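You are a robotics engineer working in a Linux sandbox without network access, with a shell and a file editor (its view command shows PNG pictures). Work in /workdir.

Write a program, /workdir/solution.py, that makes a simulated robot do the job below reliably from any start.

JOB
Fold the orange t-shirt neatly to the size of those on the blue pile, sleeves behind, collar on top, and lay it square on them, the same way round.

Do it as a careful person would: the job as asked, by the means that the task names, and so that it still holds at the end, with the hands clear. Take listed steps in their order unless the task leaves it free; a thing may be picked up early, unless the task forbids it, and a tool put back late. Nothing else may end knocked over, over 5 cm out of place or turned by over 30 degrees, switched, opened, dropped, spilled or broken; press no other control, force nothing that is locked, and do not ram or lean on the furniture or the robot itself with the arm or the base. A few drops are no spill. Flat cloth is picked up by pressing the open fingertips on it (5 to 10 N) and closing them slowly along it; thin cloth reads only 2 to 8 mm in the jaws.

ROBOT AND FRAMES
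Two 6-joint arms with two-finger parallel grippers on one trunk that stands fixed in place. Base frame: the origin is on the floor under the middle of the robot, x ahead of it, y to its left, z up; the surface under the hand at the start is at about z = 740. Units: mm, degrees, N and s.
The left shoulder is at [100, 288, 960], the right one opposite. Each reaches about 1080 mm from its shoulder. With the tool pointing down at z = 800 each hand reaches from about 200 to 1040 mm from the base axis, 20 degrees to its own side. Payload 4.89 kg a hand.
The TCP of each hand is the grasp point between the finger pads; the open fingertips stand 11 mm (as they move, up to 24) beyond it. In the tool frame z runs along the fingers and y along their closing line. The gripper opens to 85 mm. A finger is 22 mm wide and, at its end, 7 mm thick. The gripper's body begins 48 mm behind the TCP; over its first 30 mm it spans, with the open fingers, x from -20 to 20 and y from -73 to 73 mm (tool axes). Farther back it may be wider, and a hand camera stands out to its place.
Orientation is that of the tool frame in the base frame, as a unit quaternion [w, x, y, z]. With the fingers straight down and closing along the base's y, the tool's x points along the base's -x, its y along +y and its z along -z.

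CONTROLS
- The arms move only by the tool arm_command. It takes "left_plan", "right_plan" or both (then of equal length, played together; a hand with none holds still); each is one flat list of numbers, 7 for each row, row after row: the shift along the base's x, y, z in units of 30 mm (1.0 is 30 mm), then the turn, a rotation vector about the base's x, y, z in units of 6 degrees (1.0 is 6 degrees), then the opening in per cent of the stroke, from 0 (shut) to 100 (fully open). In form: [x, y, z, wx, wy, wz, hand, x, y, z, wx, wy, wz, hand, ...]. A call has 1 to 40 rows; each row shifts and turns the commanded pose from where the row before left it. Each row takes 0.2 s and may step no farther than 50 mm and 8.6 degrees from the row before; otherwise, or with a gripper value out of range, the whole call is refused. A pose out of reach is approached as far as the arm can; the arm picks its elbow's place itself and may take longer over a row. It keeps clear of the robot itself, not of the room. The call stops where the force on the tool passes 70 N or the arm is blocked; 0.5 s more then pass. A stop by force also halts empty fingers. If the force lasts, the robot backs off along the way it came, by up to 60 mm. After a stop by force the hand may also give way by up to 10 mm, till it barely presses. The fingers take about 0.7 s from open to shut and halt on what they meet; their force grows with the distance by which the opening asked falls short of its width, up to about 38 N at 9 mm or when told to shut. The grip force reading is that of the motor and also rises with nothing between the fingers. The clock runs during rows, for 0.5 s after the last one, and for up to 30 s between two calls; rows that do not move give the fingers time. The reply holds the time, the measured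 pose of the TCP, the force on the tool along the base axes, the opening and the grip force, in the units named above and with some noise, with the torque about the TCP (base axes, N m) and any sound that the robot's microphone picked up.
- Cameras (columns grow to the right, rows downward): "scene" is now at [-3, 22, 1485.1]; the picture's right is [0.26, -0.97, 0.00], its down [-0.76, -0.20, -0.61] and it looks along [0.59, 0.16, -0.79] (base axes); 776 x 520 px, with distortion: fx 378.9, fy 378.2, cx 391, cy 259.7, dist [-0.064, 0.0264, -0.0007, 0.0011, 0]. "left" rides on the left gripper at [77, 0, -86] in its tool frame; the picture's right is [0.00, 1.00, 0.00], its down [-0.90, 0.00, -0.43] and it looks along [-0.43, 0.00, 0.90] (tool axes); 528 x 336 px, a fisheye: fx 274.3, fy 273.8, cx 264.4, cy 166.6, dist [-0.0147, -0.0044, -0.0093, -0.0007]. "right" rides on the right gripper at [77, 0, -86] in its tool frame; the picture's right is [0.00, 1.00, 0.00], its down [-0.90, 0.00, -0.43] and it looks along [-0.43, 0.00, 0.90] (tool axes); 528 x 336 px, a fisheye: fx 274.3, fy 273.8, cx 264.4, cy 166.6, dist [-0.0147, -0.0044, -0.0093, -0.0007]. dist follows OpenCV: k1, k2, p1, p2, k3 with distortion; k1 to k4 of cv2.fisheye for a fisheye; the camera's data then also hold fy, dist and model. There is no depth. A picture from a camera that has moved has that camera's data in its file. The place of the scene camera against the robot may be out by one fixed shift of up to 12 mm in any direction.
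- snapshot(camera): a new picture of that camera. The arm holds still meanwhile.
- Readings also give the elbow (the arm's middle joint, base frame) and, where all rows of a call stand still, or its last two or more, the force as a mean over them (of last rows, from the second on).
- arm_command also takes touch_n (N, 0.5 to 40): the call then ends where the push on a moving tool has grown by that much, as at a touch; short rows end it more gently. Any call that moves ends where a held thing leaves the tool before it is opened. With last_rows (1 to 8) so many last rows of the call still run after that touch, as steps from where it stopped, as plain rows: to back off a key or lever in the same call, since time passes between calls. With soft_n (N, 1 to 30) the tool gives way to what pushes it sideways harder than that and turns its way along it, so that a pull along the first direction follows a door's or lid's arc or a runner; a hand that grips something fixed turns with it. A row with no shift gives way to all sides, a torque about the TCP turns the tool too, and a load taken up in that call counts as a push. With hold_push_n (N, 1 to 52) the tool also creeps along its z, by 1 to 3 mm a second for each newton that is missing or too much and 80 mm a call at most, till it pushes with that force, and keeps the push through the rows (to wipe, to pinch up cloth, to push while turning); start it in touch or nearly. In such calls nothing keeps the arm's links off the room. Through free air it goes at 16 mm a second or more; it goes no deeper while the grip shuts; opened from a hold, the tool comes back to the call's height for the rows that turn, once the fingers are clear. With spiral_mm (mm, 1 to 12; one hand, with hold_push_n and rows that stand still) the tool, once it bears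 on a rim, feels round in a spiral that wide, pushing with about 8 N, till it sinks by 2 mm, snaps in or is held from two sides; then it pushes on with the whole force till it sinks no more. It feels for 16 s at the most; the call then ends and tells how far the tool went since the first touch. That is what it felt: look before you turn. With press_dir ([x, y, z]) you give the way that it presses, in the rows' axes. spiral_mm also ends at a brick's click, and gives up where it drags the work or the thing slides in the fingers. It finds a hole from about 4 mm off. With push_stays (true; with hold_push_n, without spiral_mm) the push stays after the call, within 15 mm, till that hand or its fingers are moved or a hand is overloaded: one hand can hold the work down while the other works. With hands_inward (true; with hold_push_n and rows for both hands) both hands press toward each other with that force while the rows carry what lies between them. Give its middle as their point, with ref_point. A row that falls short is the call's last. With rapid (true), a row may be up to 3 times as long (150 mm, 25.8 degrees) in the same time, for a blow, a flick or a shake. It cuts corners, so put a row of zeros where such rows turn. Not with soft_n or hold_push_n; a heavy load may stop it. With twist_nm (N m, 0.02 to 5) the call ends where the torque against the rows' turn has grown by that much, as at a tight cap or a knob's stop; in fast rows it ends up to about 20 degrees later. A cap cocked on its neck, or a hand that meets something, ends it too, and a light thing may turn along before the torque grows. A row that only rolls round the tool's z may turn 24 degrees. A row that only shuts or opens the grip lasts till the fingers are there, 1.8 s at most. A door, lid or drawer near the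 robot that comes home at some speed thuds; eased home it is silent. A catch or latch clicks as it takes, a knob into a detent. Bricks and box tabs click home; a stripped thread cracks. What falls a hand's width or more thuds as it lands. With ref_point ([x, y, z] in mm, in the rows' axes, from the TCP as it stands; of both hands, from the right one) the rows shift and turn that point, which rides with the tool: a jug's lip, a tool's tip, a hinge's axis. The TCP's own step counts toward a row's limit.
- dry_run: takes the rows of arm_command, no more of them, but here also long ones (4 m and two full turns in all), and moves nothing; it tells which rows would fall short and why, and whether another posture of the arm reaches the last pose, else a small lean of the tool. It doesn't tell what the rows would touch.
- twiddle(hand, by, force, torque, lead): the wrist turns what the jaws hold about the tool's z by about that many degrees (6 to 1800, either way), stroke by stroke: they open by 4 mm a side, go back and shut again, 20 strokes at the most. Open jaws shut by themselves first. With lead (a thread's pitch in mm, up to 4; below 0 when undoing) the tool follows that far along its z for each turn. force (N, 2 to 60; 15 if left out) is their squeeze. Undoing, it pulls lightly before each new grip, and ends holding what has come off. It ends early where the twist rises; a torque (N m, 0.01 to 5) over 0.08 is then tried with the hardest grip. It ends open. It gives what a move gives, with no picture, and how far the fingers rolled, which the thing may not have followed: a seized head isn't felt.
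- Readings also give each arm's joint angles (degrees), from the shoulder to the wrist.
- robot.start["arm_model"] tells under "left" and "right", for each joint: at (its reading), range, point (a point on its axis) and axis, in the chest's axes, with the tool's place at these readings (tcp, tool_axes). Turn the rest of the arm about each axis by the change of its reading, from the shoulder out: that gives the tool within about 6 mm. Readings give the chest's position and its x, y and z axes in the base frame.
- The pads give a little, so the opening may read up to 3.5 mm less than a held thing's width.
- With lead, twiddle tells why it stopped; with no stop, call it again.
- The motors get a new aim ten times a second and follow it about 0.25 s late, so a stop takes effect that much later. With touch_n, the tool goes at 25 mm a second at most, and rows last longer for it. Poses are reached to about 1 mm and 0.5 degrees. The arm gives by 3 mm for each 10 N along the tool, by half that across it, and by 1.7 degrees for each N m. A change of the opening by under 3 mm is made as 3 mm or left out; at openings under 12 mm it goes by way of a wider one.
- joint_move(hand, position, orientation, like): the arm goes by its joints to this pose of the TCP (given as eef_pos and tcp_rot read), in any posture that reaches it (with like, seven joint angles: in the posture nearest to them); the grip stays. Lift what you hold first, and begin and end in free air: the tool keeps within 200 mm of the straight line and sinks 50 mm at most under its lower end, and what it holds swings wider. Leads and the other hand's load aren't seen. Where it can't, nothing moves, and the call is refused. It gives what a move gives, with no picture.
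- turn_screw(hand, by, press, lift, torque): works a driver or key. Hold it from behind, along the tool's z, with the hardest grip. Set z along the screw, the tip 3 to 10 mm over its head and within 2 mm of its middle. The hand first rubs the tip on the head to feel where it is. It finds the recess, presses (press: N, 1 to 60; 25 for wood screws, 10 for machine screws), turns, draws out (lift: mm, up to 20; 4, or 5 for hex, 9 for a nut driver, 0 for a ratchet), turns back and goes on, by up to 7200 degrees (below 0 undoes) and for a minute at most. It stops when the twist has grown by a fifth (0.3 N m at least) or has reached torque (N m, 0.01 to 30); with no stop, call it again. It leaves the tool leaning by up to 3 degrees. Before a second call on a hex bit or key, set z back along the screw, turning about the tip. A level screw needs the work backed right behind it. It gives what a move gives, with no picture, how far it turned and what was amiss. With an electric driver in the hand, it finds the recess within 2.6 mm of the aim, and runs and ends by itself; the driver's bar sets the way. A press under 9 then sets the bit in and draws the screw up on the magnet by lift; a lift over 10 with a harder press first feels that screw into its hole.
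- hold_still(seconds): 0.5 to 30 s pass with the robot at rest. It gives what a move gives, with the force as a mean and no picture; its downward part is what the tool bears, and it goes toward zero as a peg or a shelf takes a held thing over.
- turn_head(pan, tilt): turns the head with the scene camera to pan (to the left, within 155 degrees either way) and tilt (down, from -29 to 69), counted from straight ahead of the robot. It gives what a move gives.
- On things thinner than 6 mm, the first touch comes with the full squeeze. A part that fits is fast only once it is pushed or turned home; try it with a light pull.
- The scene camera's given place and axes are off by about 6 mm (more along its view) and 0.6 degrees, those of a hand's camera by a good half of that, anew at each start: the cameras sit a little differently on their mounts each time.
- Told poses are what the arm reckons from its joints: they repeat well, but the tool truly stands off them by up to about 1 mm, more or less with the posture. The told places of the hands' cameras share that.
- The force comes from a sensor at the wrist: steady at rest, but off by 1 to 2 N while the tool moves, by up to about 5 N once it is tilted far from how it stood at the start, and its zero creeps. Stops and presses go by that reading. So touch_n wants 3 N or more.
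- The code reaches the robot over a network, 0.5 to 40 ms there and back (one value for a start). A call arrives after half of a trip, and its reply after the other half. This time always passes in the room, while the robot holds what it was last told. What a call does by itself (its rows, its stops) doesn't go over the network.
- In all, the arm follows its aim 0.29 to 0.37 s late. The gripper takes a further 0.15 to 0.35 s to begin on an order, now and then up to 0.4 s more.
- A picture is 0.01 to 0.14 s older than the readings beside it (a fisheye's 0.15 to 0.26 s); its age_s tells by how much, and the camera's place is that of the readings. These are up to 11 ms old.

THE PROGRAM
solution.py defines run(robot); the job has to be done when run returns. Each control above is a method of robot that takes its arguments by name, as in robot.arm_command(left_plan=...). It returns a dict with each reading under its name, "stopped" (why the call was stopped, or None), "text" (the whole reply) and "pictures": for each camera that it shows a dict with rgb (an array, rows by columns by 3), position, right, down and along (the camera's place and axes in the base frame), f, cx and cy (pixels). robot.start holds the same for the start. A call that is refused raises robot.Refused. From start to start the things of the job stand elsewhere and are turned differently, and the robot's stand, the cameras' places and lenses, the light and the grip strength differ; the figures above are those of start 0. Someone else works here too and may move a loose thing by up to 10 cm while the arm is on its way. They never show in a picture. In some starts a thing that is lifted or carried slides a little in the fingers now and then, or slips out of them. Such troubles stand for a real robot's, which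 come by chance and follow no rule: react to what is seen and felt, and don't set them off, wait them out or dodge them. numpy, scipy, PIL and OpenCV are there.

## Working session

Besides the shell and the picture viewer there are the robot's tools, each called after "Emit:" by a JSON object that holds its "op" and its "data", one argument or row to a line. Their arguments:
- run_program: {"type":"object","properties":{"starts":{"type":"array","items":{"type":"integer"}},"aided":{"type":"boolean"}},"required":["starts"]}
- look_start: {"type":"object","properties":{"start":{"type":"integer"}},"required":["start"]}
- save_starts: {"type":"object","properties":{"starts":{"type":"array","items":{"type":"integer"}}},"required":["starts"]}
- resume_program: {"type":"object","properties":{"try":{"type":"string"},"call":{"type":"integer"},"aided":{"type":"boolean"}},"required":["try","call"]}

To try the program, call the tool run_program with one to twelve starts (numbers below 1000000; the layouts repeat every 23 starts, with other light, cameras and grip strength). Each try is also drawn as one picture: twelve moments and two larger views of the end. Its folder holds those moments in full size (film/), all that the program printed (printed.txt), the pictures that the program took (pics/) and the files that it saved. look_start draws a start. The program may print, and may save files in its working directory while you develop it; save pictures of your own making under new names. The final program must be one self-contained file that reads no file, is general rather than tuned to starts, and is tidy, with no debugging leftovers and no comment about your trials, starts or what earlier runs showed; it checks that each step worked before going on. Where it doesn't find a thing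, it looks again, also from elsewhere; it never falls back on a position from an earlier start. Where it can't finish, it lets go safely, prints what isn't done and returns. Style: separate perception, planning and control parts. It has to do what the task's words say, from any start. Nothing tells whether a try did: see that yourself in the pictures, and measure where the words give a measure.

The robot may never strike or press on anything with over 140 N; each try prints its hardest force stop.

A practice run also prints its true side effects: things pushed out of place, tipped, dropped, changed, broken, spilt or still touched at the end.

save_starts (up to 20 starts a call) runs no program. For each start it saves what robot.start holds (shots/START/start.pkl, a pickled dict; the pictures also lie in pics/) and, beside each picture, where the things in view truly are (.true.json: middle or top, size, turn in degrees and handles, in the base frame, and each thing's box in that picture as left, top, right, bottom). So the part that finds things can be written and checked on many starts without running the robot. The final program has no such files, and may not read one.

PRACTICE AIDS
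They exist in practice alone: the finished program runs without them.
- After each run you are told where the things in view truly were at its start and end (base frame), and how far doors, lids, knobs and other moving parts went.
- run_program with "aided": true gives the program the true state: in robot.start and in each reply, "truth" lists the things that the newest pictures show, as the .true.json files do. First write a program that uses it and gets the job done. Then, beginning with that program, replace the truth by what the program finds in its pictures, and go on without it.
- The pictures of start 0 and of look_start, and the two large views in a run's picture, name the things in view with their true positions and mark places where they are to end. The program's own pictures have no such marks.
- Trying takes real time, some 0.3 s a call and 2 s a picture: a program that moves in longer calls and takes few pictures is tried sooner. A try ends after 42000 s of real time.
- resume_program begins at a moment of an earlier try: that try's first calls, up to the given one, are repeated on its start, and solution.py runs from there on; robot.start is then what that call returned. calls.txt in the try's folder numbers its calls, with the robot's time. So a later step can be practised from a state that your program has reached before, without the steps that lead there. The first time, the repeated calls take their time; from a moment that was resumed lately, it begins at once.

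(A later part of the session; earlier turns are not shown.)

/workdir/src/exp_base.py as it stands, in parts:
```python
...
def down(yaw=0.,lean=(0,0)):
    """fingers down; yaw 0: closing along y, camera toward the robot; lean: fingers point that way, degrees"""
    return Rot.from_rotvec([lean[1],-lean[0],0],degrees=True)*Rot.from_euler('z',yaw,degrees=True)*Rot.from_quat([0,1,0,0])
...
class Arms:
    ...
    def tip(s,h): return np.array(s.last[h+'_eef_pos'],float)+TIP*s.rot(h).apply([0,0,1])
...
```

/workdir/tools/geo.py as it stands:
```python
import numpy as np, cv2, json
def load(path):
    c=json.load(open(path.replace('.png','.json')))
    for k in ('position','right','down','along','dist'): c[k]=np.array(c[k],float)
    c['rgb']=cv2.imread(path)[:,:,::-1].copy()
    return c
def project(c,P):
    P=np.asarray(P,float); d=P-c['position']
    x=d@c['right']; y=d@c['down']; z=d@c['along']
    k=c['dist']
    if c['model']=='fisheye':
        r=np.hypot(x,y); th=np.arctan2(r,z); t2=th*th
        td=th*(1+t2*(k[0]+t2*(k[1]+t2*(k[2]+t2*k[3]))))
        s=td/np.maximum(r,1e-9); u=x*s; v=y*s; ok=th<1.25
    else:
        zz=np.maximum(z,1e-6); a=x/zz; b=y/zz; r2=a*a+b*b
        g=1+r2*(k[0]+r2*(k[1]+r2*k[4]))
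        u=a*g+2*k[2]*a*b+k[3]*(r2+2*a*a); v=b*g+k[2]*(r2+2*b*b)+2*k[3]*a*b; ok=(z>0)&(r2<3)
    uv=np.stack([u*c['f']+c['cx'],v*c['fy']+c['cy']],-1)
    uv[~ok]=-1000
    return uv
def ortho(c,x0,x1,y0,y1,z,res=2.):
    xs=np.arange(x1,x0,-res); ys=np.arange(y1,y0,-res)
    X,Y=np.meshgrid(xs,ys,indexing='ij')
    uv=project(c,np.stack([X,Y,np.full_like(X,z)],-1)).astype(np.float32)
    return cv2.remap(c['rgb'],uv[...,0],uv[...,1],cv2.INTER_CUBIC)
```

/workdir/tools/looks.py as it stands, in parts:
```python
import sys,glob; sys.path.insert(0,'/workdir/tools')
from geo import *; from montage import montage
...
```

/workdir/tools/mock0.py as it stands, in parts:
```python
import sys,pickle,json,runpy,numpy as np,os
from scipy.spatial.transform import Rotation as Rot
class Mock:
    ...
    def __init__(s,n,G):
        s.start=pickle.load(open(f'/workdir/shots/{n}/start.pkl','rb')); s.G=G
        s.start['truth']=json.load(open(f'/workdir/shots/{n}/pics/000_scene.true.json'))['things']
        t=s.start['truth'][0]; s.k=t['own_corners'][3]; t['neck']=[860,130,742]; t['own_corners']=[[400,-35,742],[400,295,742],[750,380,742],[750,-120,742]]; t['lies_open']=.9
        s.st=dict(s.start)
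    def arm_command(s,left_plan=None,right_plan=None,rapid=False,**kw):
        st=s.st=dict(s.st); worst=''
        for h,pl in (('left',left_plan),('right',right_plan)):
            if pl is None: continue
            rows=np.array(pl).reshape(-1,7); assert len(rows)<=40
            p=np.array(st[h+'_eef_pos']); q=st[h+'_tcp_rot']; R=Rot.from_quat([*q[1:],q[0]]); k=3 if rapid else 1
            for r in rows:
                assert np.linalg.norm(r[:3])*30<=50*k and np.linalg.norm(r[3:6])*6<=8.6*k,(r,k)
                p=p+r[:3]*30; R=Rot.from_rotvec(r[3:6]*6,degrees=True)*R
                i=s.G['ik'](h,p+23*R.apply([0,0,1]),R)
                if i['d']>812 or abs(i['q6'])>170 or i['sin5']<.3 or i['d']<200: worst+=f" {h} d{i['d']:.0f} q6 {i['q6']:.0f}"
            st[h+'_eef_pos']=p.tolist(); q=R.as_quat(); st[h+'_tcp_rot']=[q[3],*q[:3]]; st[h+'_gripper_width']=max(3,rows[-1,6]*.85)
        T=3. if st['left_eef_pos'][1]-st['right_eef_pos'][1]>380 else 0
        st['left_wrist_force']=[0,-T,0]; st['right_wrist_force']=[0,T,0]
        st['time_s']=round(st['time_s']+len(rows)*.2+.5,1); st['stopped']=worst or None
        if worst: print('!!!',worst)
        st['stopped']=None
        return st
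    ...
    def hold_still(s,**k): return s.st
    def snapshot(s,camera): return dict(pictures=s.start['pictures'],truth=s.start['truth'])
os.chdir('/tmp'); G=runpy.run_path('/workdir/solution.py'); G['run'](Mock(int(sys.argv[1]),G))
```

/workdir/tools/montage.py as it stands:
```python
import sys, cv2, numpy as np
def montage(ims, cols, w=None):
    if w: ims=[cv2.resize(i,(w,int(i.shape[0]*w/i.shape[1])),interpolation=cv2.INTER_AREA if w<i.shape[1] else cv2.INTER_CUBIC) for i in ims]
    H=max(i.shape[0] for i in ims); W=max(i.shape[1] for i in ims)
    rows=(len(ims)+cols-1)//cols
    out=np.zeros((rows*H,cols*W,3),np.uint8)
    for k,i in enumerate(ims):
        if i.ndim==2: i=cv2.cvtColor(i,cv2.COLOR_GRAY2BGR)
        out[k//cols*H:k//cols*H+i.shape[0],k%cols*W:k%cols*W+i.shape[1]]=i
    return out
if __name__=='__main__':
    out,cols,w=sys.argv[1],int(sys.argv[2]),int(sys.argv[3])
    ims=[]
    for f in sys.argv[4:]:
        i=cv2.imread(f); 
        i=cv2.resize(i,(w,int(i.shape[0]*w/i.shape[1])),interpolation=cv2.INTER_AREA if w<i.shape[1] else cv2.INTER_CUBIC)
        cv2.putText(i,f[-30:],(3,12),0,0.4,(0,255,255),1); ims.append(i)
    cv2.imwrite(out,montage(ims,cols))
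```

View /workdir/view/o.png

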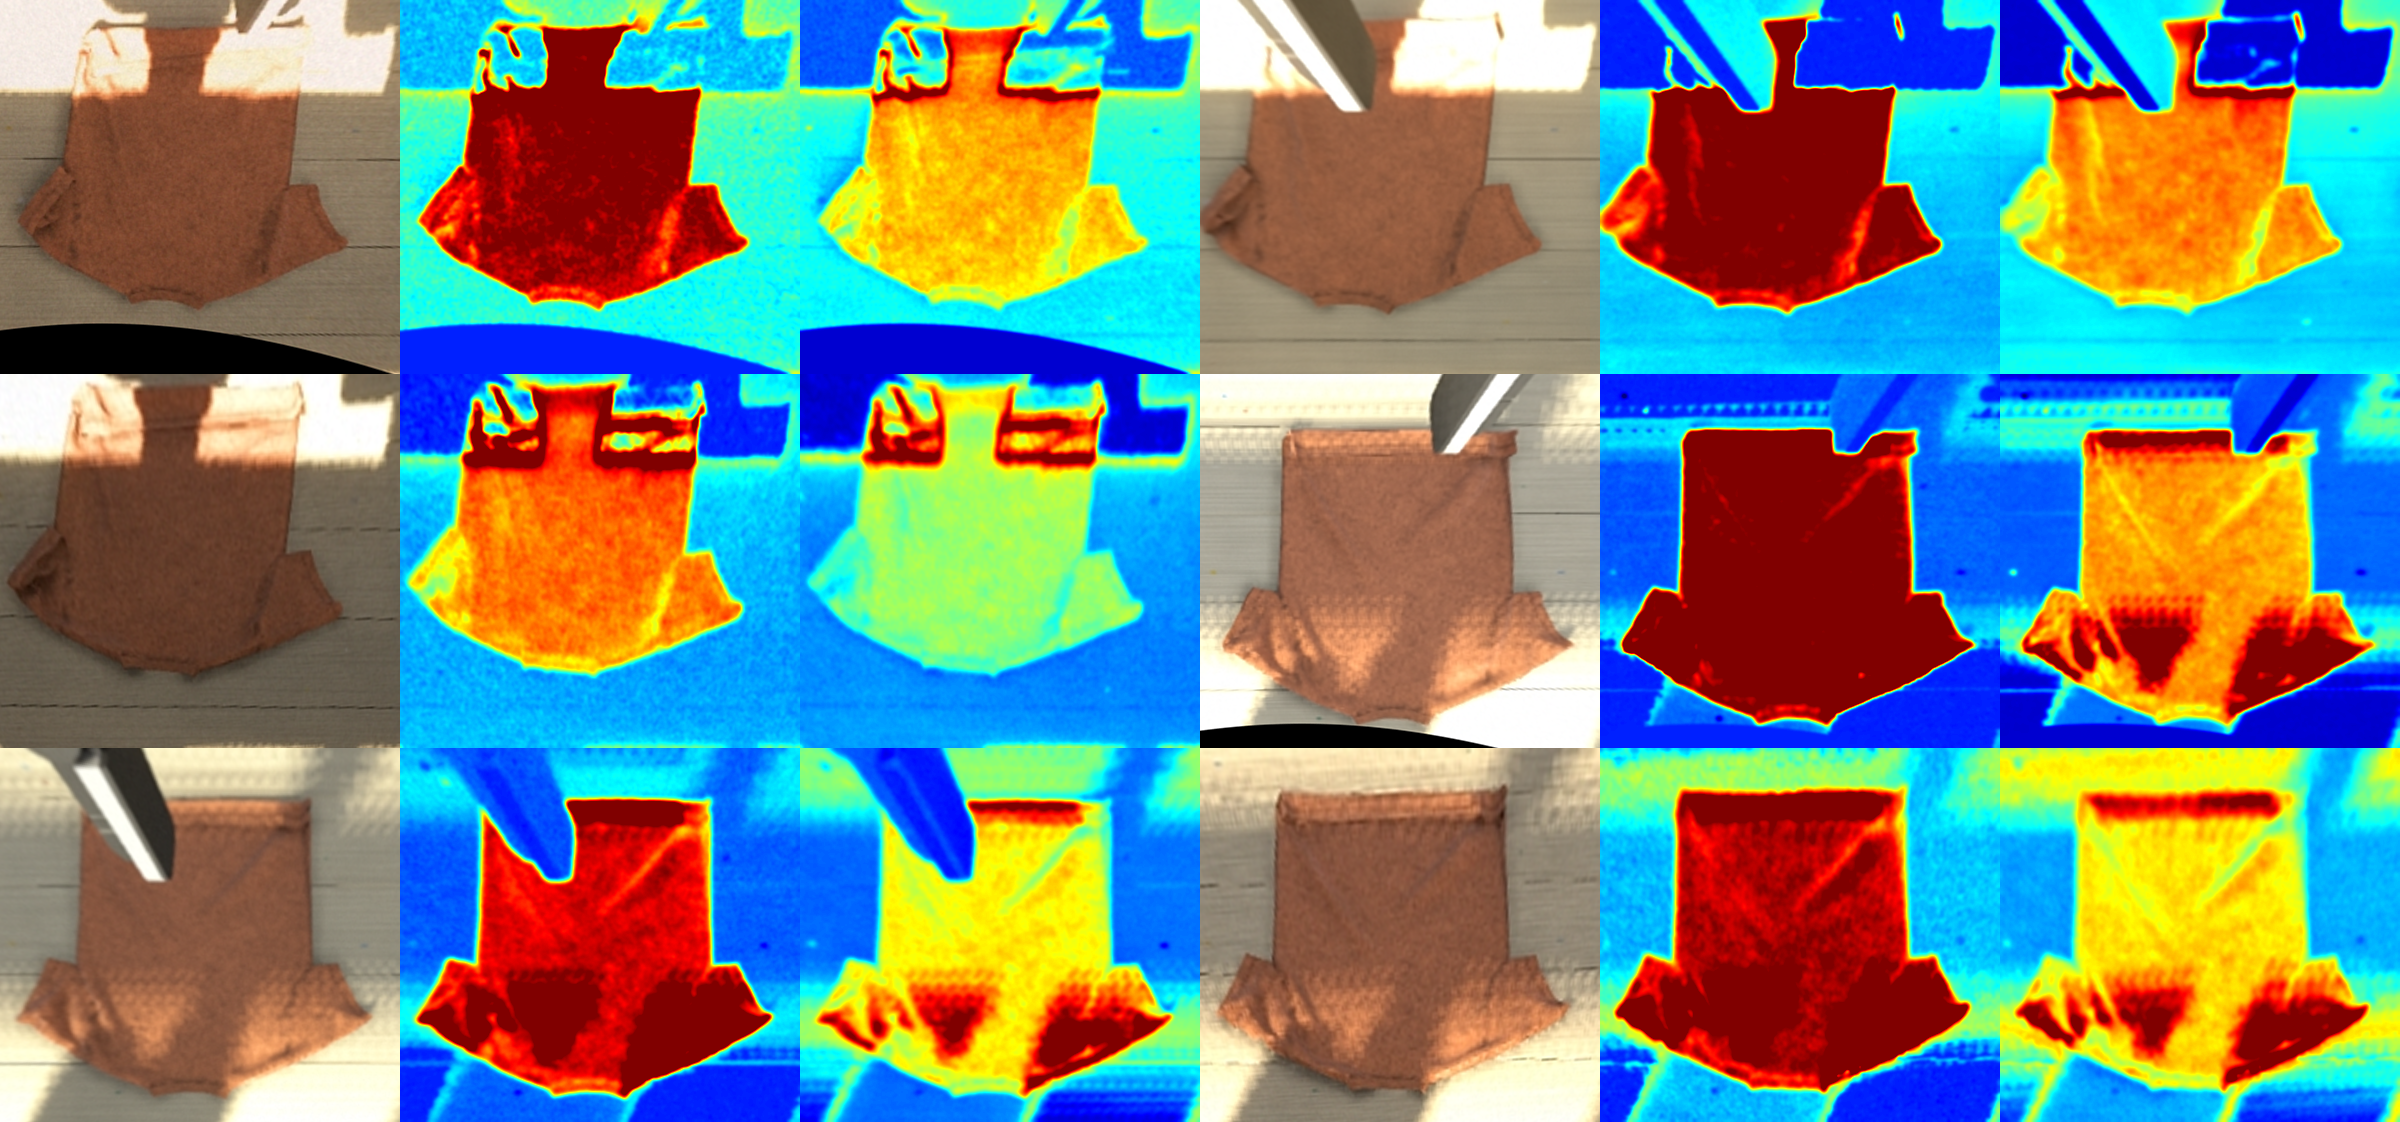

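```bash
cd /workdir && P=runs/005_start14/pics; python3 tools/montage.py view/m1.png 4 480 $P/038_left.png $P/043_left.png $P/098_left.png $P/099_right.png $P/057_left.png $P/058_right.png $P/076_left.png $P/077_right.png; python3 tools/montage.py view/m2.png 5 400 $(for i in $(seq 0 24); do echo shots/$i/pics/000_scene.png; done)
```

```text
(no output)
```

View /workdir/view/m1.png

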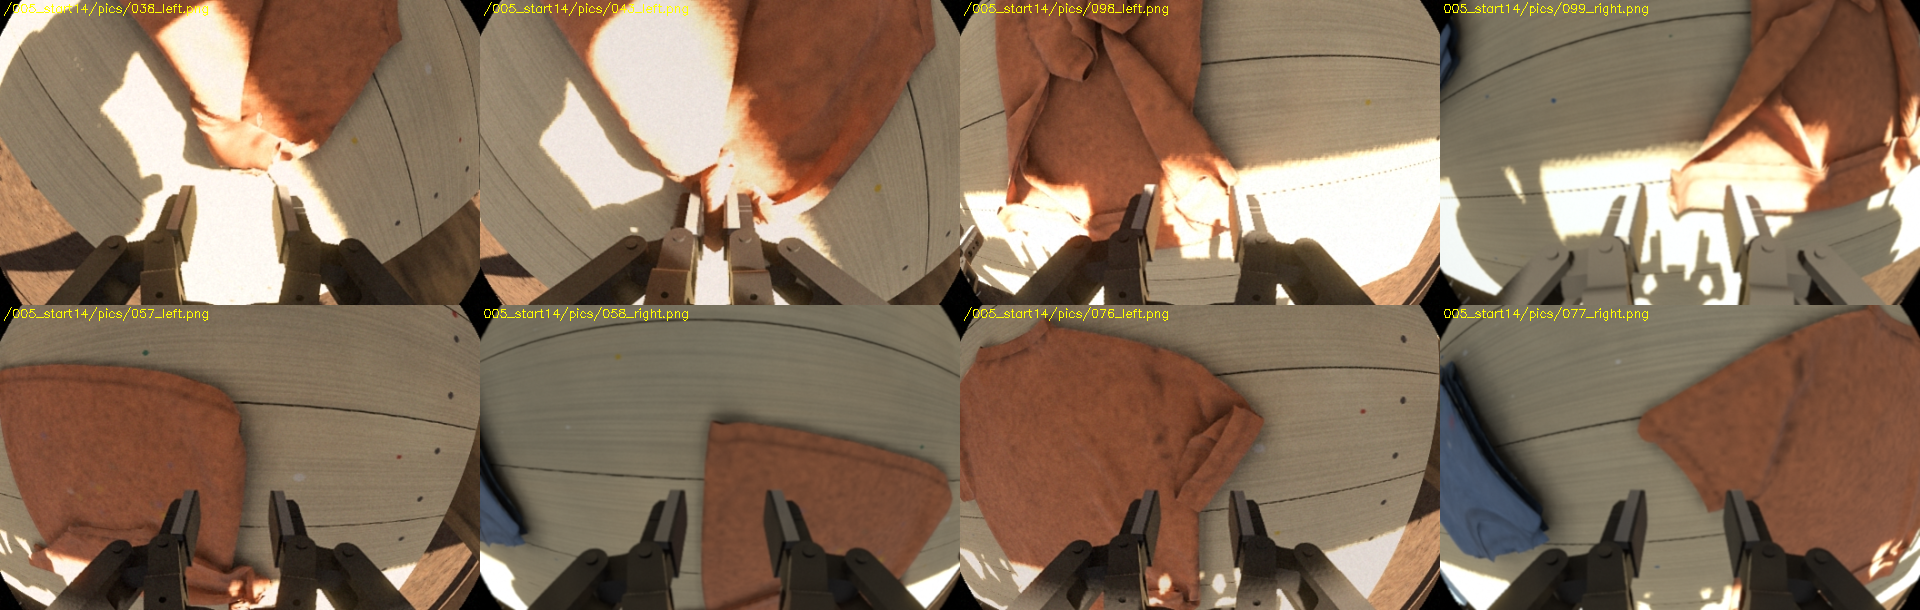

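View /workdir/view/m2.png

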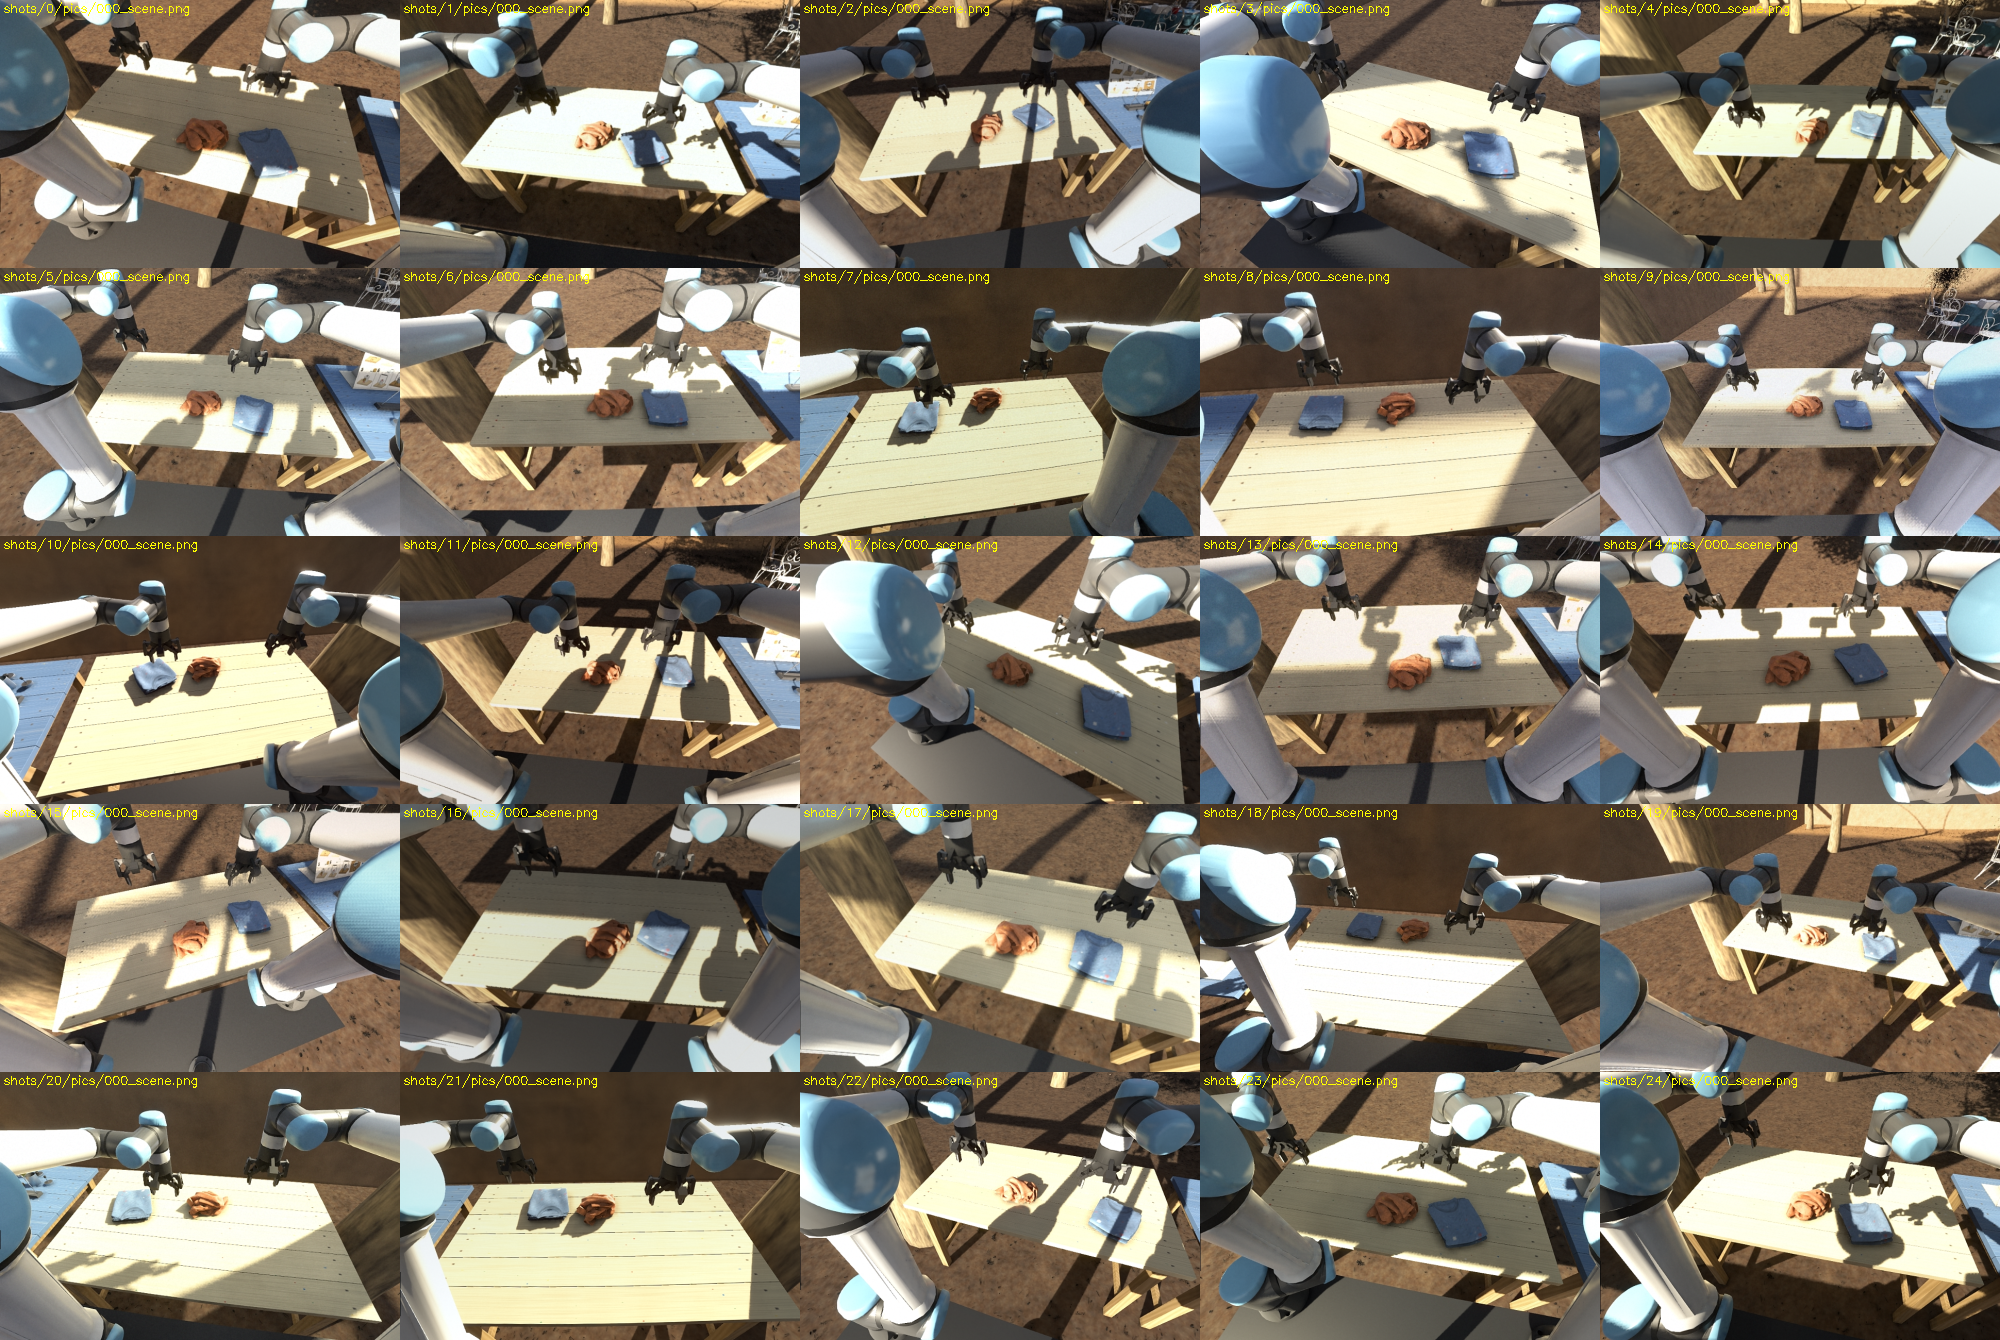

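```bash
cd /workdir && cat > src/p0_head.py <<'E'
import time

import cv2
import numpy as np
from scipy.spatial.transform import Rotation

HANDS = ("left", "right")
SIDE = {"left": 1, "right": -1}
OTHER = {"left": "right", "right": "left"}
TABLE_Z = 740.0
TIP = 23.0  # from the TCP to the ends of the nearly shut fingers


def unit(v):
    v = np.asarray(v, float)
    return v / max(np.linalg.norm(v), 1e-9)


def heading(degrees):
    return np.array([np.cos(np.radians(degrees)), np.sin(np.radians(degrees))])


def angle(v):
    return float(np.degrees(np.arctan2(v[1], v[0])))


def wrap(degrees):
    return (degrees + 180) % 360 - 180


def distance(a, b):
    return float(np.linalg.norm(np.asarray(a)[:2] - np.asarray(b)[:2]))


def above(xy, height):
    return np.array([xy[0], xy[1], TABLE_Z + height], float)


class Frame:
    """A place and a direction in the table's plane; local points are (along, to the left)."""

    def __init__(self, origin, turn):
        self.origin, self.turn = np.array(origin[:2], float), float(turn)
        self.axes = np.array([heading(turn), heading(turn + 90)])

    def place(self, local):
        return self.origin + np.asarray(local, float) @ self.axes

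    def direction(self, local):
        return np.asarray(local, float) @ self.axes

    def local(self, point):
        return (np.asarray(point, float)[..., :2] - self.origin) @ self.axes.T

    def moved(self, along=0.0, left=0.0, turn=0.0):
        return Frame(self.place((along, left)), self.turn + turn)

E
cat > src/p1_see.py <<'E'

def project(camera, points):
    """Pixels of points in the base frame, and their distances from the lens."""
    d = np.asarray(points, float) - camera["position"]
    x, y, z = d @ camera["right"], d @ camera["down"], d @ camera["along"]
    k = camera["dist"]
    if camera["model"] == "fisheye":
        r = np.maximum(np.hypot(x, y), 1e-9)
        t = np.arctan2(r, z)
        bent = t * np.polyval([k[3], k[2], k[1], k[0], 1], t * t)
        u, v, seen = x * bent / r, y * bent / r, t < 1.02
    else:
        a, b = x / np.maximum(z, 1e-6), y / np.maximum(z, 1e-6)
        r2 = np.minimum(a * a + b * b, 9)
        gain = np.polyval([k[4], k[1], k[0], 1], r2)
        u = a * gain + 2 * k[2] * a * b + k[3] * (r2 + 2 * a * a)
        v = b * gain + k[2] * (r2 + 2 * b * b) + 2 * k[3] * a * b
        seen = r2 < 3
    pixels = np.stack([u * camera["f"] + camera["cx"], v * camera["fy"] + camera["cy"]], -1)
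    pixels[~seen] = -1000
    return pixels.astype(np.float32), np.linalg.norm(d, axis=-1)


def hidden(camera, points):
    """Which points lie behind a part of the robot (camera["bodies"]: rods with radii)."""
    rays = points - camera["position"]
    rays /= np.linalg.norm(rays, axis=-1, keepdims=True)
    covered = np.zeros(points.shape[:-1], bool)
    for a, b, radius in camera["bodies"]:
        steps = int(np.linalg.norm(b - a) / (0.6 * radius)) + 2
        for ball in np.linspace(a, b, steps) - camera["position"]:
            if ball @ ball > (1.1 * radius) ** 2:
                covered |= rays @ ball > np.sqrt(ball @ ball - radius ** 2)
    return covered


def orange(rgb, white):
    """Per pixel: +1 for orange cloth, -1 for anything else, and how far that can be trusted."""
    r, g, _ = np.moveaxis(rgb / white * 255, -1, 0)
    needed = np.interp(r, [0, 215, 245], [3, 44, 22])
    vote = np.clip((r - g - needed) / (0.4 * needed + 2), -1, 1)
    trust = np.interp(g, [225, 245], [1, 0.02]) * np.interp(r, [12, 30], [0.05, 1])
    return vote, trust


def white_level(rgb):
    """The colour at which this camera saturates."""
    pixels = rgb.reshape(-1, 3)[::5].astype(np.float32)
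    bright = pixels[pixels.sum(1) >= np.percentile(pixels.sum(1), 98)].mean(0)
    return bright if bright.min() > 205 else np.full(3, max(bright.max(), 235), np.float32)


class TopView:
    """What several pictures show of a level plane, as a map from +1 (yes) over 0 (not seen) to -1 (no)."""

    def __init__(self, pictures, bounds, judge=orange, height=2.0, cell=2.0):
        self.corner, self.cell = np.array([bounds[0], bounds[2]], float), cell
        x, y = np.meshgrid(np.arange(bounds[0], bounds[1], cell), np.arange(bounds[2], bounds[3], cell), indexing="ij")
        self.xy = np.stack([x, y], -1)
        points = np.stack([x, y, np.full_like(x, TABLE_Z + height)], -1)
        self.layers = [self._layer(camera, points, judge) for camera in pictures]
        total = sum(weight for _, _, weight in self.layers)
        self.map = (sum(vote * weight for _, vote, weight in self.layers) / (total + 0.02)).astype(np.float32)

    @staticmethod
    def _layer(camera, points, judge):
        pixels, reach = project(camera, points)
        smooth = cv2.GaussianBlur(camera["rgb"].astype(np.float32), (0, 0), 0.7)
        colours = cv2.remap(smooth, pixels, None, cv2.INTER_LINEAR)
        rows, columns = smooth.shape[:2]
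        inside = (pixels > 2).all(-1) & (pixels[..., 0] < columns - 3) & (pixels[..., 1] < rows - 3)
        covered = cv2.resize(hidden(camera, points[::3, ::3]).astype(np.float32), inside.shape[::-1]) > 0.01
        vote, trust = judge(colours, white_level(camera["rgb"]))
        return colours, vote, trust * (inside & ~covered) * (550 / reach) ** 2

    def at(self, points):
        cells = ((np.asarray(points) - self.corner) / self.cell).astype(np.float32)
        flat = cells.reshape(-1, 2)[:, ::-1]
        flat = np.resize(flat, (len(flat) // 1000 + 1, 1000, 2))
        values = cv2.remap(self.map, flat, None, cv2.INTER_LINEAR)
        return values.ravel()[:cells.size // 2].reshape(cells.shape[:-1])

    def blob(self, near=None):
        """The points of the largest patch, or of a large one nearest to a place."""
        mask = cv2.morphologyEx((self.map > 0.1).astype(np.uint8), cv2.MORPH_OPEN, np.ones((3, 3), np.uint8))
        joined = cv2.morphologyEx(mask, cv2.MORPH_CLOSE, np.ones((9, 9), np.uint8))
        count, labels, stats, _ = cv2.connectedComponentsWithStats(joined)
        if count < 2:
            return np.zeros((0, 2))
        areas = stats[1:, cv2.CC_STAT_AREA]
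        patches = [self.xy[labels == i + 1] for i in np.argsort(-areas) if areas[i] > 0.2 * areas.max()]
        if near is None:
            return patches[0]
        return min(patches, key=lambda patch: np.linalg.norm(patch - near, axis=1).min())

    def edges(self, points, normals, span):
        """How far along each normal the map steps from yes to no, and how clearly (0 to 1)."""
        offsets = np.arange(-span - 6, span + 7.0)
        profile = self.at(points[:, None] + normals[:, None] * offsets[:, None])
        kernel = np.array([[1] * 6 + [0] + [-1] * 6], np.float32) / 12
        step = cv2.filter2D(profile, -1, kernel)[:, 6:-6]
        best = np.argmax(step - 0.1 * np.abs(offsets[6:-6]) / span, axis=1)
        return offsets[6:-6][best], step[np.arange(len(best)), best]


def outline(*lines, spacing=8.0):
    """Points and outward normals along lines that have the cloth on their left."""
    points, normals = [], []
    for line in lines:
        for a, b in zip(np.array(line[:-1], float), np.array(line[1:], float)):
            count = max(1, round(distance(a, b) / spacing))
            points += [a + (b - a) * (i + 0.5) / count for i in range(count)]
            normals += [unit([b[1] - a[1], a[0] - b[0]])] * count
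    return np.array(points), np.array(normals)


def fit_outline(view, shape, guess, shift=60.0, turn=15.0):
    """The frame near a guess in which an outline matches the view, and how well (1 at best)."""
    points, normals = shape
    middle = points.mean(0)
    steps = np.arange(-shift, shift + 1, 7.0)
    shifts = np.stack(np.meshgrid(steps, steps), -1).reshape(-1, 1, 2)
    best = -np.inf
    for extra in np.arange(-turn, turn + 0.1, 2.5):
        frame = Frame(guess.place(middle), guess.turn + extra).moved(*-middle)
        p, n = frame.place(points[::2]), frame.direction(normals[::2])
        score = (view.at(p - 8 * n + shifts) - view.at(p + 8 * n + shifts)).mean(1)
        score -= 0.1 * np.linalg.norm(shifts[:, 0], axis=1) / 100
        if score.max() > best:
            best, found = score.max(), Frame(frame.origin + shifts[score.argmax(), 0], frame.turn)
    arms = points - middle
    slopes = np.column_stack([normals, (arms[:, 0] * normals[:, 1] - arms[:, 1] * normals[:, 0]) / 100])
    for span in (14, 12, 10, 10):
        offsets, clear = view.edges(found.place(points), found.direction(normals), span)
        weights = np.clip(clear - 0.4, 0, 1) / (1 + (offsets / (0.4 * span)) ** 2)
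        along, left, twist = np.linalg.solve(slopes.T * weights @ slopes + 0.3 * np.eye(3), slopes.T * weights @ offsets)
        found = found.moved(*(middle + (along, left)), np.degrees(twist / 100)).moved(*-middle)
    return found, float(np.clip(clear, 0, 1).mean())

E
cat > src/p2_kin.py <<'E'

def shoulder(hand):
    return np.array([60.0, 420.0 * SIDE[hand], 960.0])


def tool_down(yaw=0.0, lean=(0.0, 0.0)):
    """Fingers down. At yaw 0 they close along y, the camera toward the robot; they point along lean (degrees)."""
    return (Rotation.from_rotvec([lean[1], -lean[0], 0], degrees=True)
            * Rotation.from_euler("z", yaw, degrees=True) * Rotation.from_quat([0, 1, 0, 0]))


class Posture:
    """Where an arm's links stand, elbow up, with its fingertips at tip."""

    def __init__(self, hand, tip, rotation):
        self.tip, self.axes = np.asarray(tip, float), rotation.as_matrix()
        base, forward = shoulder(hand), self.axes[:, 2]
        self.wrist = self.tip - (242 + TIP) * forward
        reach = self.wrist - base
        swing = angle(reach) + SIDE[hand] * np.degrees(np.arcsin(min(134 / np.hypot(*reach[:2]), 1)))
        out, across = np.append(heading(swing), 0), np.append(heading(swing + 90), 0)
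        link = np.cross(forward, across)
        self.bend = np.linalg.norm(link)
        link /= max(self.bend, 1e-6)
        self.roll = np.degrees(np.arctan2(-link @ self.axes[:, 1], -link @ self.axes[:, 0]))
        self.knuckle = self.wrist - 100 * link
        ahead, up = (self.knuckle - base) @ out, self.knuckle[2] - base[2]
        self.stretch = np.hypot(ahead, up)
        rise = np.arctan2(up, ahead) + np.arccos(np.clip(
            (425 ** 2 + self.stretch ** 2 - 392 ** 2) / (850 * self.stretch), -1, 1))
        self.elbow = base + 425 * (np.cos(rise) * out + [0, 0, np.sin(rise)])
        self.forearm_end = base + ahead * out + [0, 0, up]
        self.base, self.inward = base, -SIDE[hand] * across

    def rods(self, width=30.0):
        """The arm and its gripper as rods (end, end, radius)."""
        def tool(x, y, z):
            return self.tip + self.axes @ [x, y, z - TIP]
        rods = [(self.base + 138 * self.inward, self.elbow + 138 * self.inward, 70), (self.elbow + 138 * self.inward, self.elbow, 75),
                (self.elbow, self.forearm_end, 52), (self.forearm_end, self.knuckle, 55), (self.knuckle, self.wrist, 55),
                (self.wrist, tool(0, 0, -140), 50), (tool(0, 0, -140), tool(0, 0, -75), 40), (tool(60, 0, -105), tool(85, 0, -100), 30)]
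        for side in (1, -1):
            pad = side * (width / 2 + 5)
            rods += [(tool(0, pad, TIP - 10 - width / 8), tool(0, pad, -20), 14), (tool(0, pad + 8 * side, -25), tool(0, 55 * side, -65), 22)]
        return rods

E
cat > tools/rec.py <<'E'
"""pictures of a run with the robot's bodies attached"""
import sys,glob,pickle,os,json,numpy as np,cv2
sys.path.insert(0,'/workdir/tools')
from geo import load
def lib(*names):
    G={}; exec(''.join(open(f'/workdir/src/{n}.py').read() for n in names),G); return G
def bodies(G,rd):
    out=[]
    for h in ('left','right'):
        q=rd[h+'_tcp_rot']; R=G['Rotation'].from_quat([*q[1:],q[0]])
        out+=G['Posture'](h,np.array(rd[h+'_eef_pos'])+23*R.apply([0,0,1]),R).rods(rd[h+'_gripper_width'])
    return out
def run_pics(G,run):
    log=pickle.load(open(f'/workdir/runs/{run}/log.pkl','rb')); files=sorted(f for f in glob.glob(f'/workdir/runs/{run}/pics/*.png') if '/000_' not in f)
    out={}; i=0; rd=None
    for e in log:
        if 'snap' in e:
            c=load(files[i]); c['bodies']=bodies(G,rd); c['truth']=e['truth']; c['rd']=rd; out[os.path.basename(files[i])[:-4]]=c; i+=1
        else: rd=e
    return out
def start_pics(G,n):
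    s=pickle.load(open(f'/workdir/shots/{n}/start.pkl','rb')); b=bodies(G,s)
    for c in s['pictures'].values(): c['bodies']=b
    return s
def draw(v,shapes=(),pts=(),label='',layer=None):
    m=v.map
    im=np.dstack([128-100*np.abs(m)+200*np.clip(-m,0,1)*.3,128-100*np.abs(m)+100*np.clip(m,0,1),128-100*np.abs(m)+220*np.clip(m,0,1)]).astype(np.uint8)
    if layer is not None: im=v.layers[layer][0][:,:,::-1].astype(np.uint8).copy()
    for p in shapes:
        for q in p: cv2.circle(im,tuple(((q-v.corner)/v.cell).round().astype(int)[::-1].tolist()),1,(0,255,0),-1)
    for q in pts: cv2.circle(im,tuple(((np.array(q[:2])-v.corner)/v.cell).round().astype(int)[::-1].tolist()),3,(255,255,255),-1)
    im=im[::-1,::-1].copy(); cv2.putText(im,label,(4,12),0,.42,(0,255,255)); return im
E
cat > /tmp/a.py <<'E'
import sys; sys.path.insert(0,'/workdir/tools')
from rec import *; from montage import montage
G=lib('p0_head','p1_see','p2_kin'); globals().update(G)
P=run_pics(G,'005_start15'); Q=run_pics(G,'005_start14')
rd=P['073_left']['rd']
for h in HANDS:
    q=rd[h+'_tcp_rot']; R=Rotation.from_quat([*q[1:],q[0]]); p=Posture(h,np.array(rd[h+'_eef_pos'])+23*R.apply([0,0,1]),R); print(p.elbow,p.elbow+138*p.inward,rd[h+'_elbow'])
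ims=[]
for c in (P['072_scene'],Q['072_scene'],P['073_left'],Q['057_left'],P['047_scene'],Q['084_scene']):
    H,W=c['rgb'].shape[:2]
    x,y=np.meshgrid(np.arange(100,1400,2.),np.arange(-900,900,2.)); pts=np.stack([x,y,0*x+740],-1)
    hid=hidden(c,pts); px,_=project(c,pts); im=c['rgb'][:,:,::-1].copy()
    q=px[hid].round().astype(int); q=q[(q>=0).all(1)&(q[:,0]<W)&(q[:,1]<H)]; im[q[:,1],q[:,0],1]=255
    ims.append(cv2.resize(im,(640,420)))
cv2.imwrite('view/o.png',montage(ims,3))
E
python3 /tmp/a.py
```

```text
[ 266.48198702  390.27403629 1330.27902468] [ 246.81769338  253.68225193 1330.27902468] [264.8, 383.1, 1329.9]
[ 178.98206755 -382.94466311 1366.31904904] [ 137.94781792 -251.186588   1366.31904904] [177.0, -376.0, 1365.9]
```

View /workdir/view/o.png

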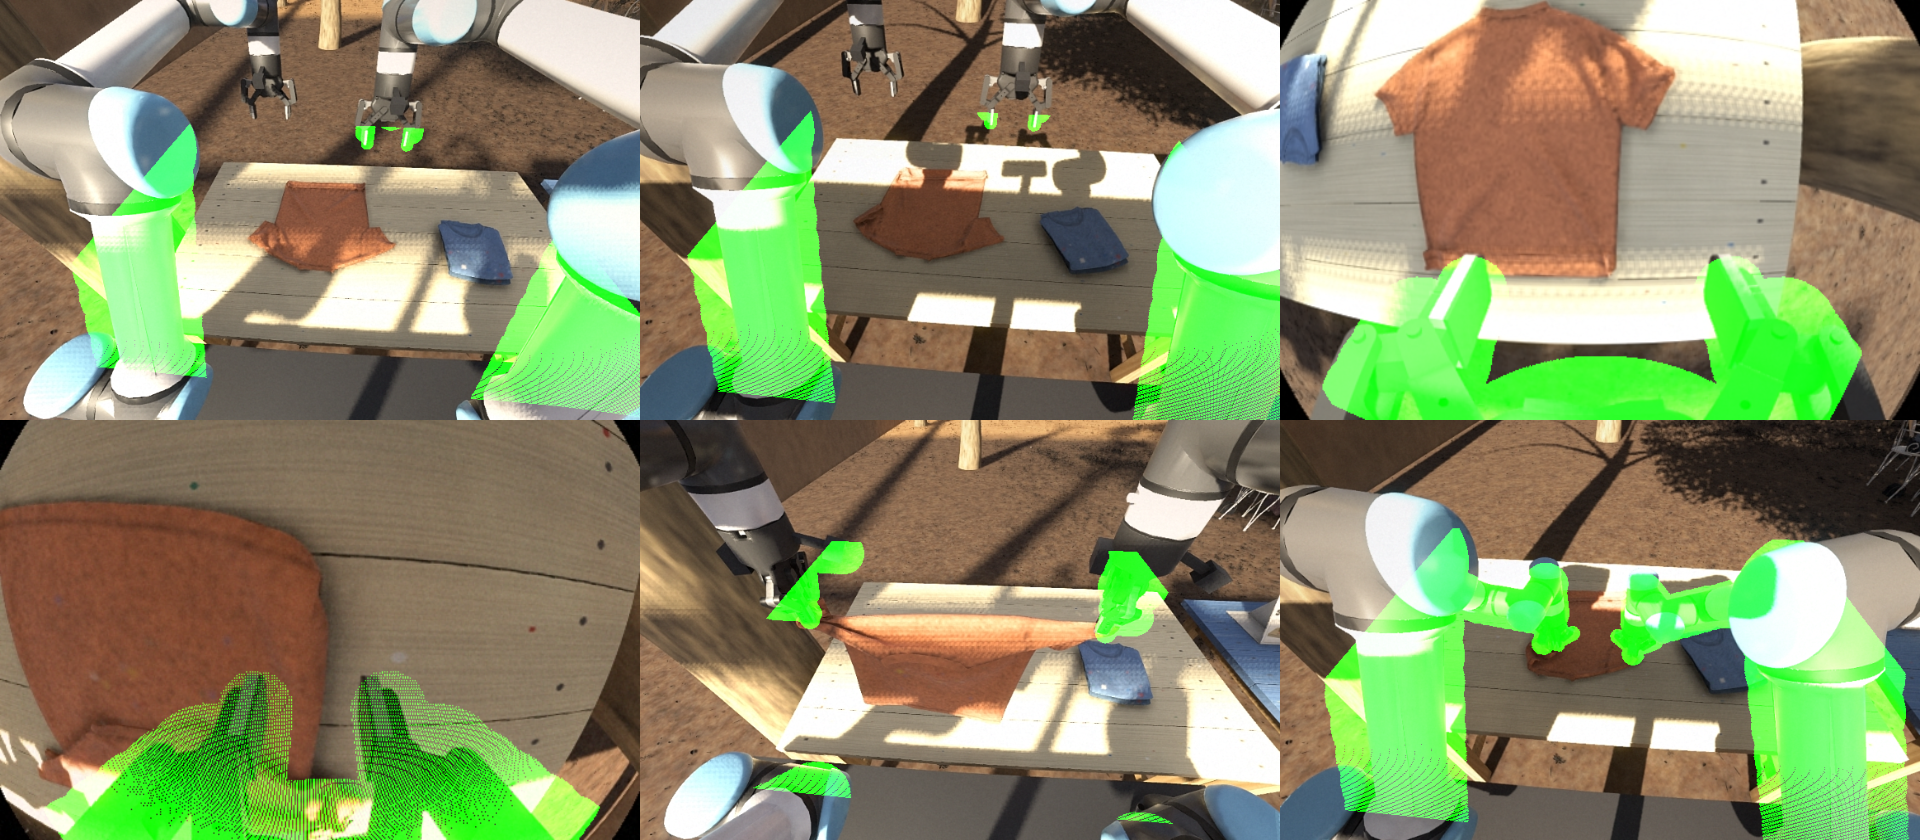

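```bash
cd /workdir && cat > src/p3_shirt.py <<'E'

# The t-shirt laid flat, in a frame between its neck points that points toward the hem.
LENGTH = 465.0
NECK, SLEEVE_TIP, SLEEVE_END, ARMPIT, HEM = np.array([(0, 58), (112, 256), (192, 212), (190, 169), (LENGTH, 167)], float)


def mirror(point, side=-1):
    return np.asarray(point, float) * (1, side)


def both_sides(*line):
    return [line, [mirror(point) for point in reversed(line)]]


SHOULDERS = outline(*both_sides(ARMPIT + (35, 0), ARMPIT, SLEEVE_END, SLEEVE_TIP, NECK, (10, 25), (12, 0)))
SKIRT = outline(*both_sides((LENGTH, 0), HEM, HEM - (170, 0)))

E
cat > /tmp/a.py <<'E'
import sys; sys.path.insert(0,'/workdir/tools')
from rec import *; from montage import montage
G=lib('p0_head','p1_see','p2_kin','p3_shirt'); globals().update(G)
P=run_pics(G,'005_start15'); Q=run_pics(G,'005_start14')
ims=[]
for R,yc in ((P,40),(Q,130)):
    B=(350,950,yc-330,yc+330)
    t=time.time(); v=TopView([R[k] for k in ('073_left','074_right')],B); t1=time.time()
    f,s=fit_outline(v,SHOULDERS,Frame((430,yc),0),70); print(f.origin,f.turn,s,t1-t,time.time()-t1)
    o,c=v.edges(f.place(SHOULDERS[0]),f.direction(SHOULDERS[1]),10); n=len(o)//2; print(o[:n].astype(int)); print(o[:n-1:-1].astype(int))
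    ims.append(draw(v,[f.place(SHOULDERS[0])]))
    v=TopView([R[k] for k in ('054_left','055_right')],B)
    f,s=fit_outline(v,SKIRT,Frame((950,yc),180),70); print(f.origin,f.turn,s)
    o,c=v.edges(f.place(SKIRT[0]),f.direction(SKIRT[1]),10); n=len(o)//2; print(o[:n].astype(int)); print(o[:n-1:-1].astype(int))
    ims.append(draw(v,[f.place(SKIRT[0])]))
    ks=('034_left','035_right') if R is P else ('035_left','036_right')
    v=TopView([R[k] for k in ks],B)
    a,b=np.array([820,yc+228.]),np.array([820,yc-228.])
    for hyp,(s_,h_) in enumerate(((a,b),(b,a))):
        for side in (1,-1):
            S,H=mirror(SLEEVE_TIP,side),mirror(HEM,-side)
            g=Frame((0,0),angle(h_-s_)-angle(H-S)); g=Frame((s_+h_)/2-g.place((S+H)/2),g.turn)
            if g.origin[0]>820: continue
            shape=outline(*[[mirror(p,-side) for p in l][::-side] for l in [(ARMPIT,SLEEVE_END,SLEEVE_TIP,NECK,(12,0),mirror(NECK),mirror((NECK+SLEEVE_TIP)/2))]])
            f,s=fit_outline(v,shape,g,60,20); print('diag',hyp,side,g.origin,g.turn,f.origin,f.turn,s)
            ims.append(draw(v,[f.place(shape[0])],label=f'{s:.2f}'))
cv2.imwrite('view/o.png',montage(ims,4))
E
python3 /tmp/a.py
```

```text
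[414.25335565  47.80254803] 0.06431675402071799 0.7144797444343567 0.06287431716918945 0.016694307327270508
[ 6  6  7  0  0 10 10 10 10 10 10  9  9  9  9  8  8 10 10 10  2  1 -1  3
  7  7  6  5  4  3  3  4  4  4  3  3  3  3  2  2  1  0 -2 -3 -4 -5 -5 -3
 -4 -1 -1  0  0  0  1]
[  7   7   7   0   0   9   9   9   9   6   4   4   4   4   3   3   3   6
  10  10   2   1   3   3   4   3   3   2   4   3   3   3   3   1   1   0
   0  -2  -3  -5  -5  -6  -8  -9  -9  -9 -10 -10 -10   2   3   3   2   1
   1]
[934.8311939   61.34431218] 174.73208433925805 0.6483038663864136
[ 2  1  1  1  1  0  0  0  0  0  0  0  1  1  1  2  1  0 -1 -1 -2  5  5  4
  4  3  3  3  2  2  2  1  1  0  0  0 -1 -1 -2 -3 -3 -4]
[ 1  1  0  0  0  0  0  1  1  0  0 -1 -2 -1 -1 -2  0 -1 -2 -1 -2  5  0  0
  0  0  0  0  0  0 10 10 10 10 10 10 10 10 10 10 10 10]
diag 0 1 [569.98494773 190.68169644] -39.84551701619952 [568.82577952 210.58422982] -39.35108008588871 0.7318093776702881
diag 1 -1 [ 569.98494773 -110.68169644] 39.84551701619952 [509.6617089  -86.56191301] 16.3479038827094 0.37591010332107544
[479.28808383 189.26001097] -5.766493882169015 0.5111826658248901 0.030324459075927734 0.016200780868530273
[  0   0   0   7   7  -5   0   2  -1  -5  -4  -3  -2  -1  -2  -2  -3  -1
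   0   0   0   9  10  -9  -7  -5  -3  -2   0   2   4   4   5   5   4   2
   1   0  -1  -2  -3  -5  -6  -7  -8  -9 -10 -10   4   3   4   5   4   3
   2]
[-3 -2 -4  0 10 10 10 10  4 -2 -2 -2 -1 -1  0  1  3  5  9  6  2  1  0  0
  0  0  0  0  0  0  0  1  1  1  1  1  0  0  0  0 -1 -1 -2 -3 -4 -5 -6 -5
 -2  0 -1  0  0  0  1]
[988.29387381 132.19211354] 172.014253064745 0.44241660833358765
[  1   1   1   1   1   1   1   1   1   1   1   0   0   0   0   0  -1  -1
  -3  -4  -4  -6  -5  -5  -6  -7  -7  -8  -9  -9 -10 -10 -10 -10 -10 -10
 -10 -10   0   0   0   0]
[  1   0   0   1   0   0   0   0  -1   0  -2  -2  -3  -5  -7  -8 -10  -2
  -4  -6 -10   0  -6   8   0 -10 -10  -7  -5  -4  -2  -2  -1   0   0   1
   2   2   2   3   3   3]
diag 0 1 [569.98494773 280.68169644] -39.84551701619952 [611.03360422 308.4294715 ] -41.030652289953814 0.4828086495399475
diag 1 -1 [569.98494773 -20.68169644] 39.84551701619952 [550.72171732  -9.12157522] 20.236869178720905 0.23497676849365234
```

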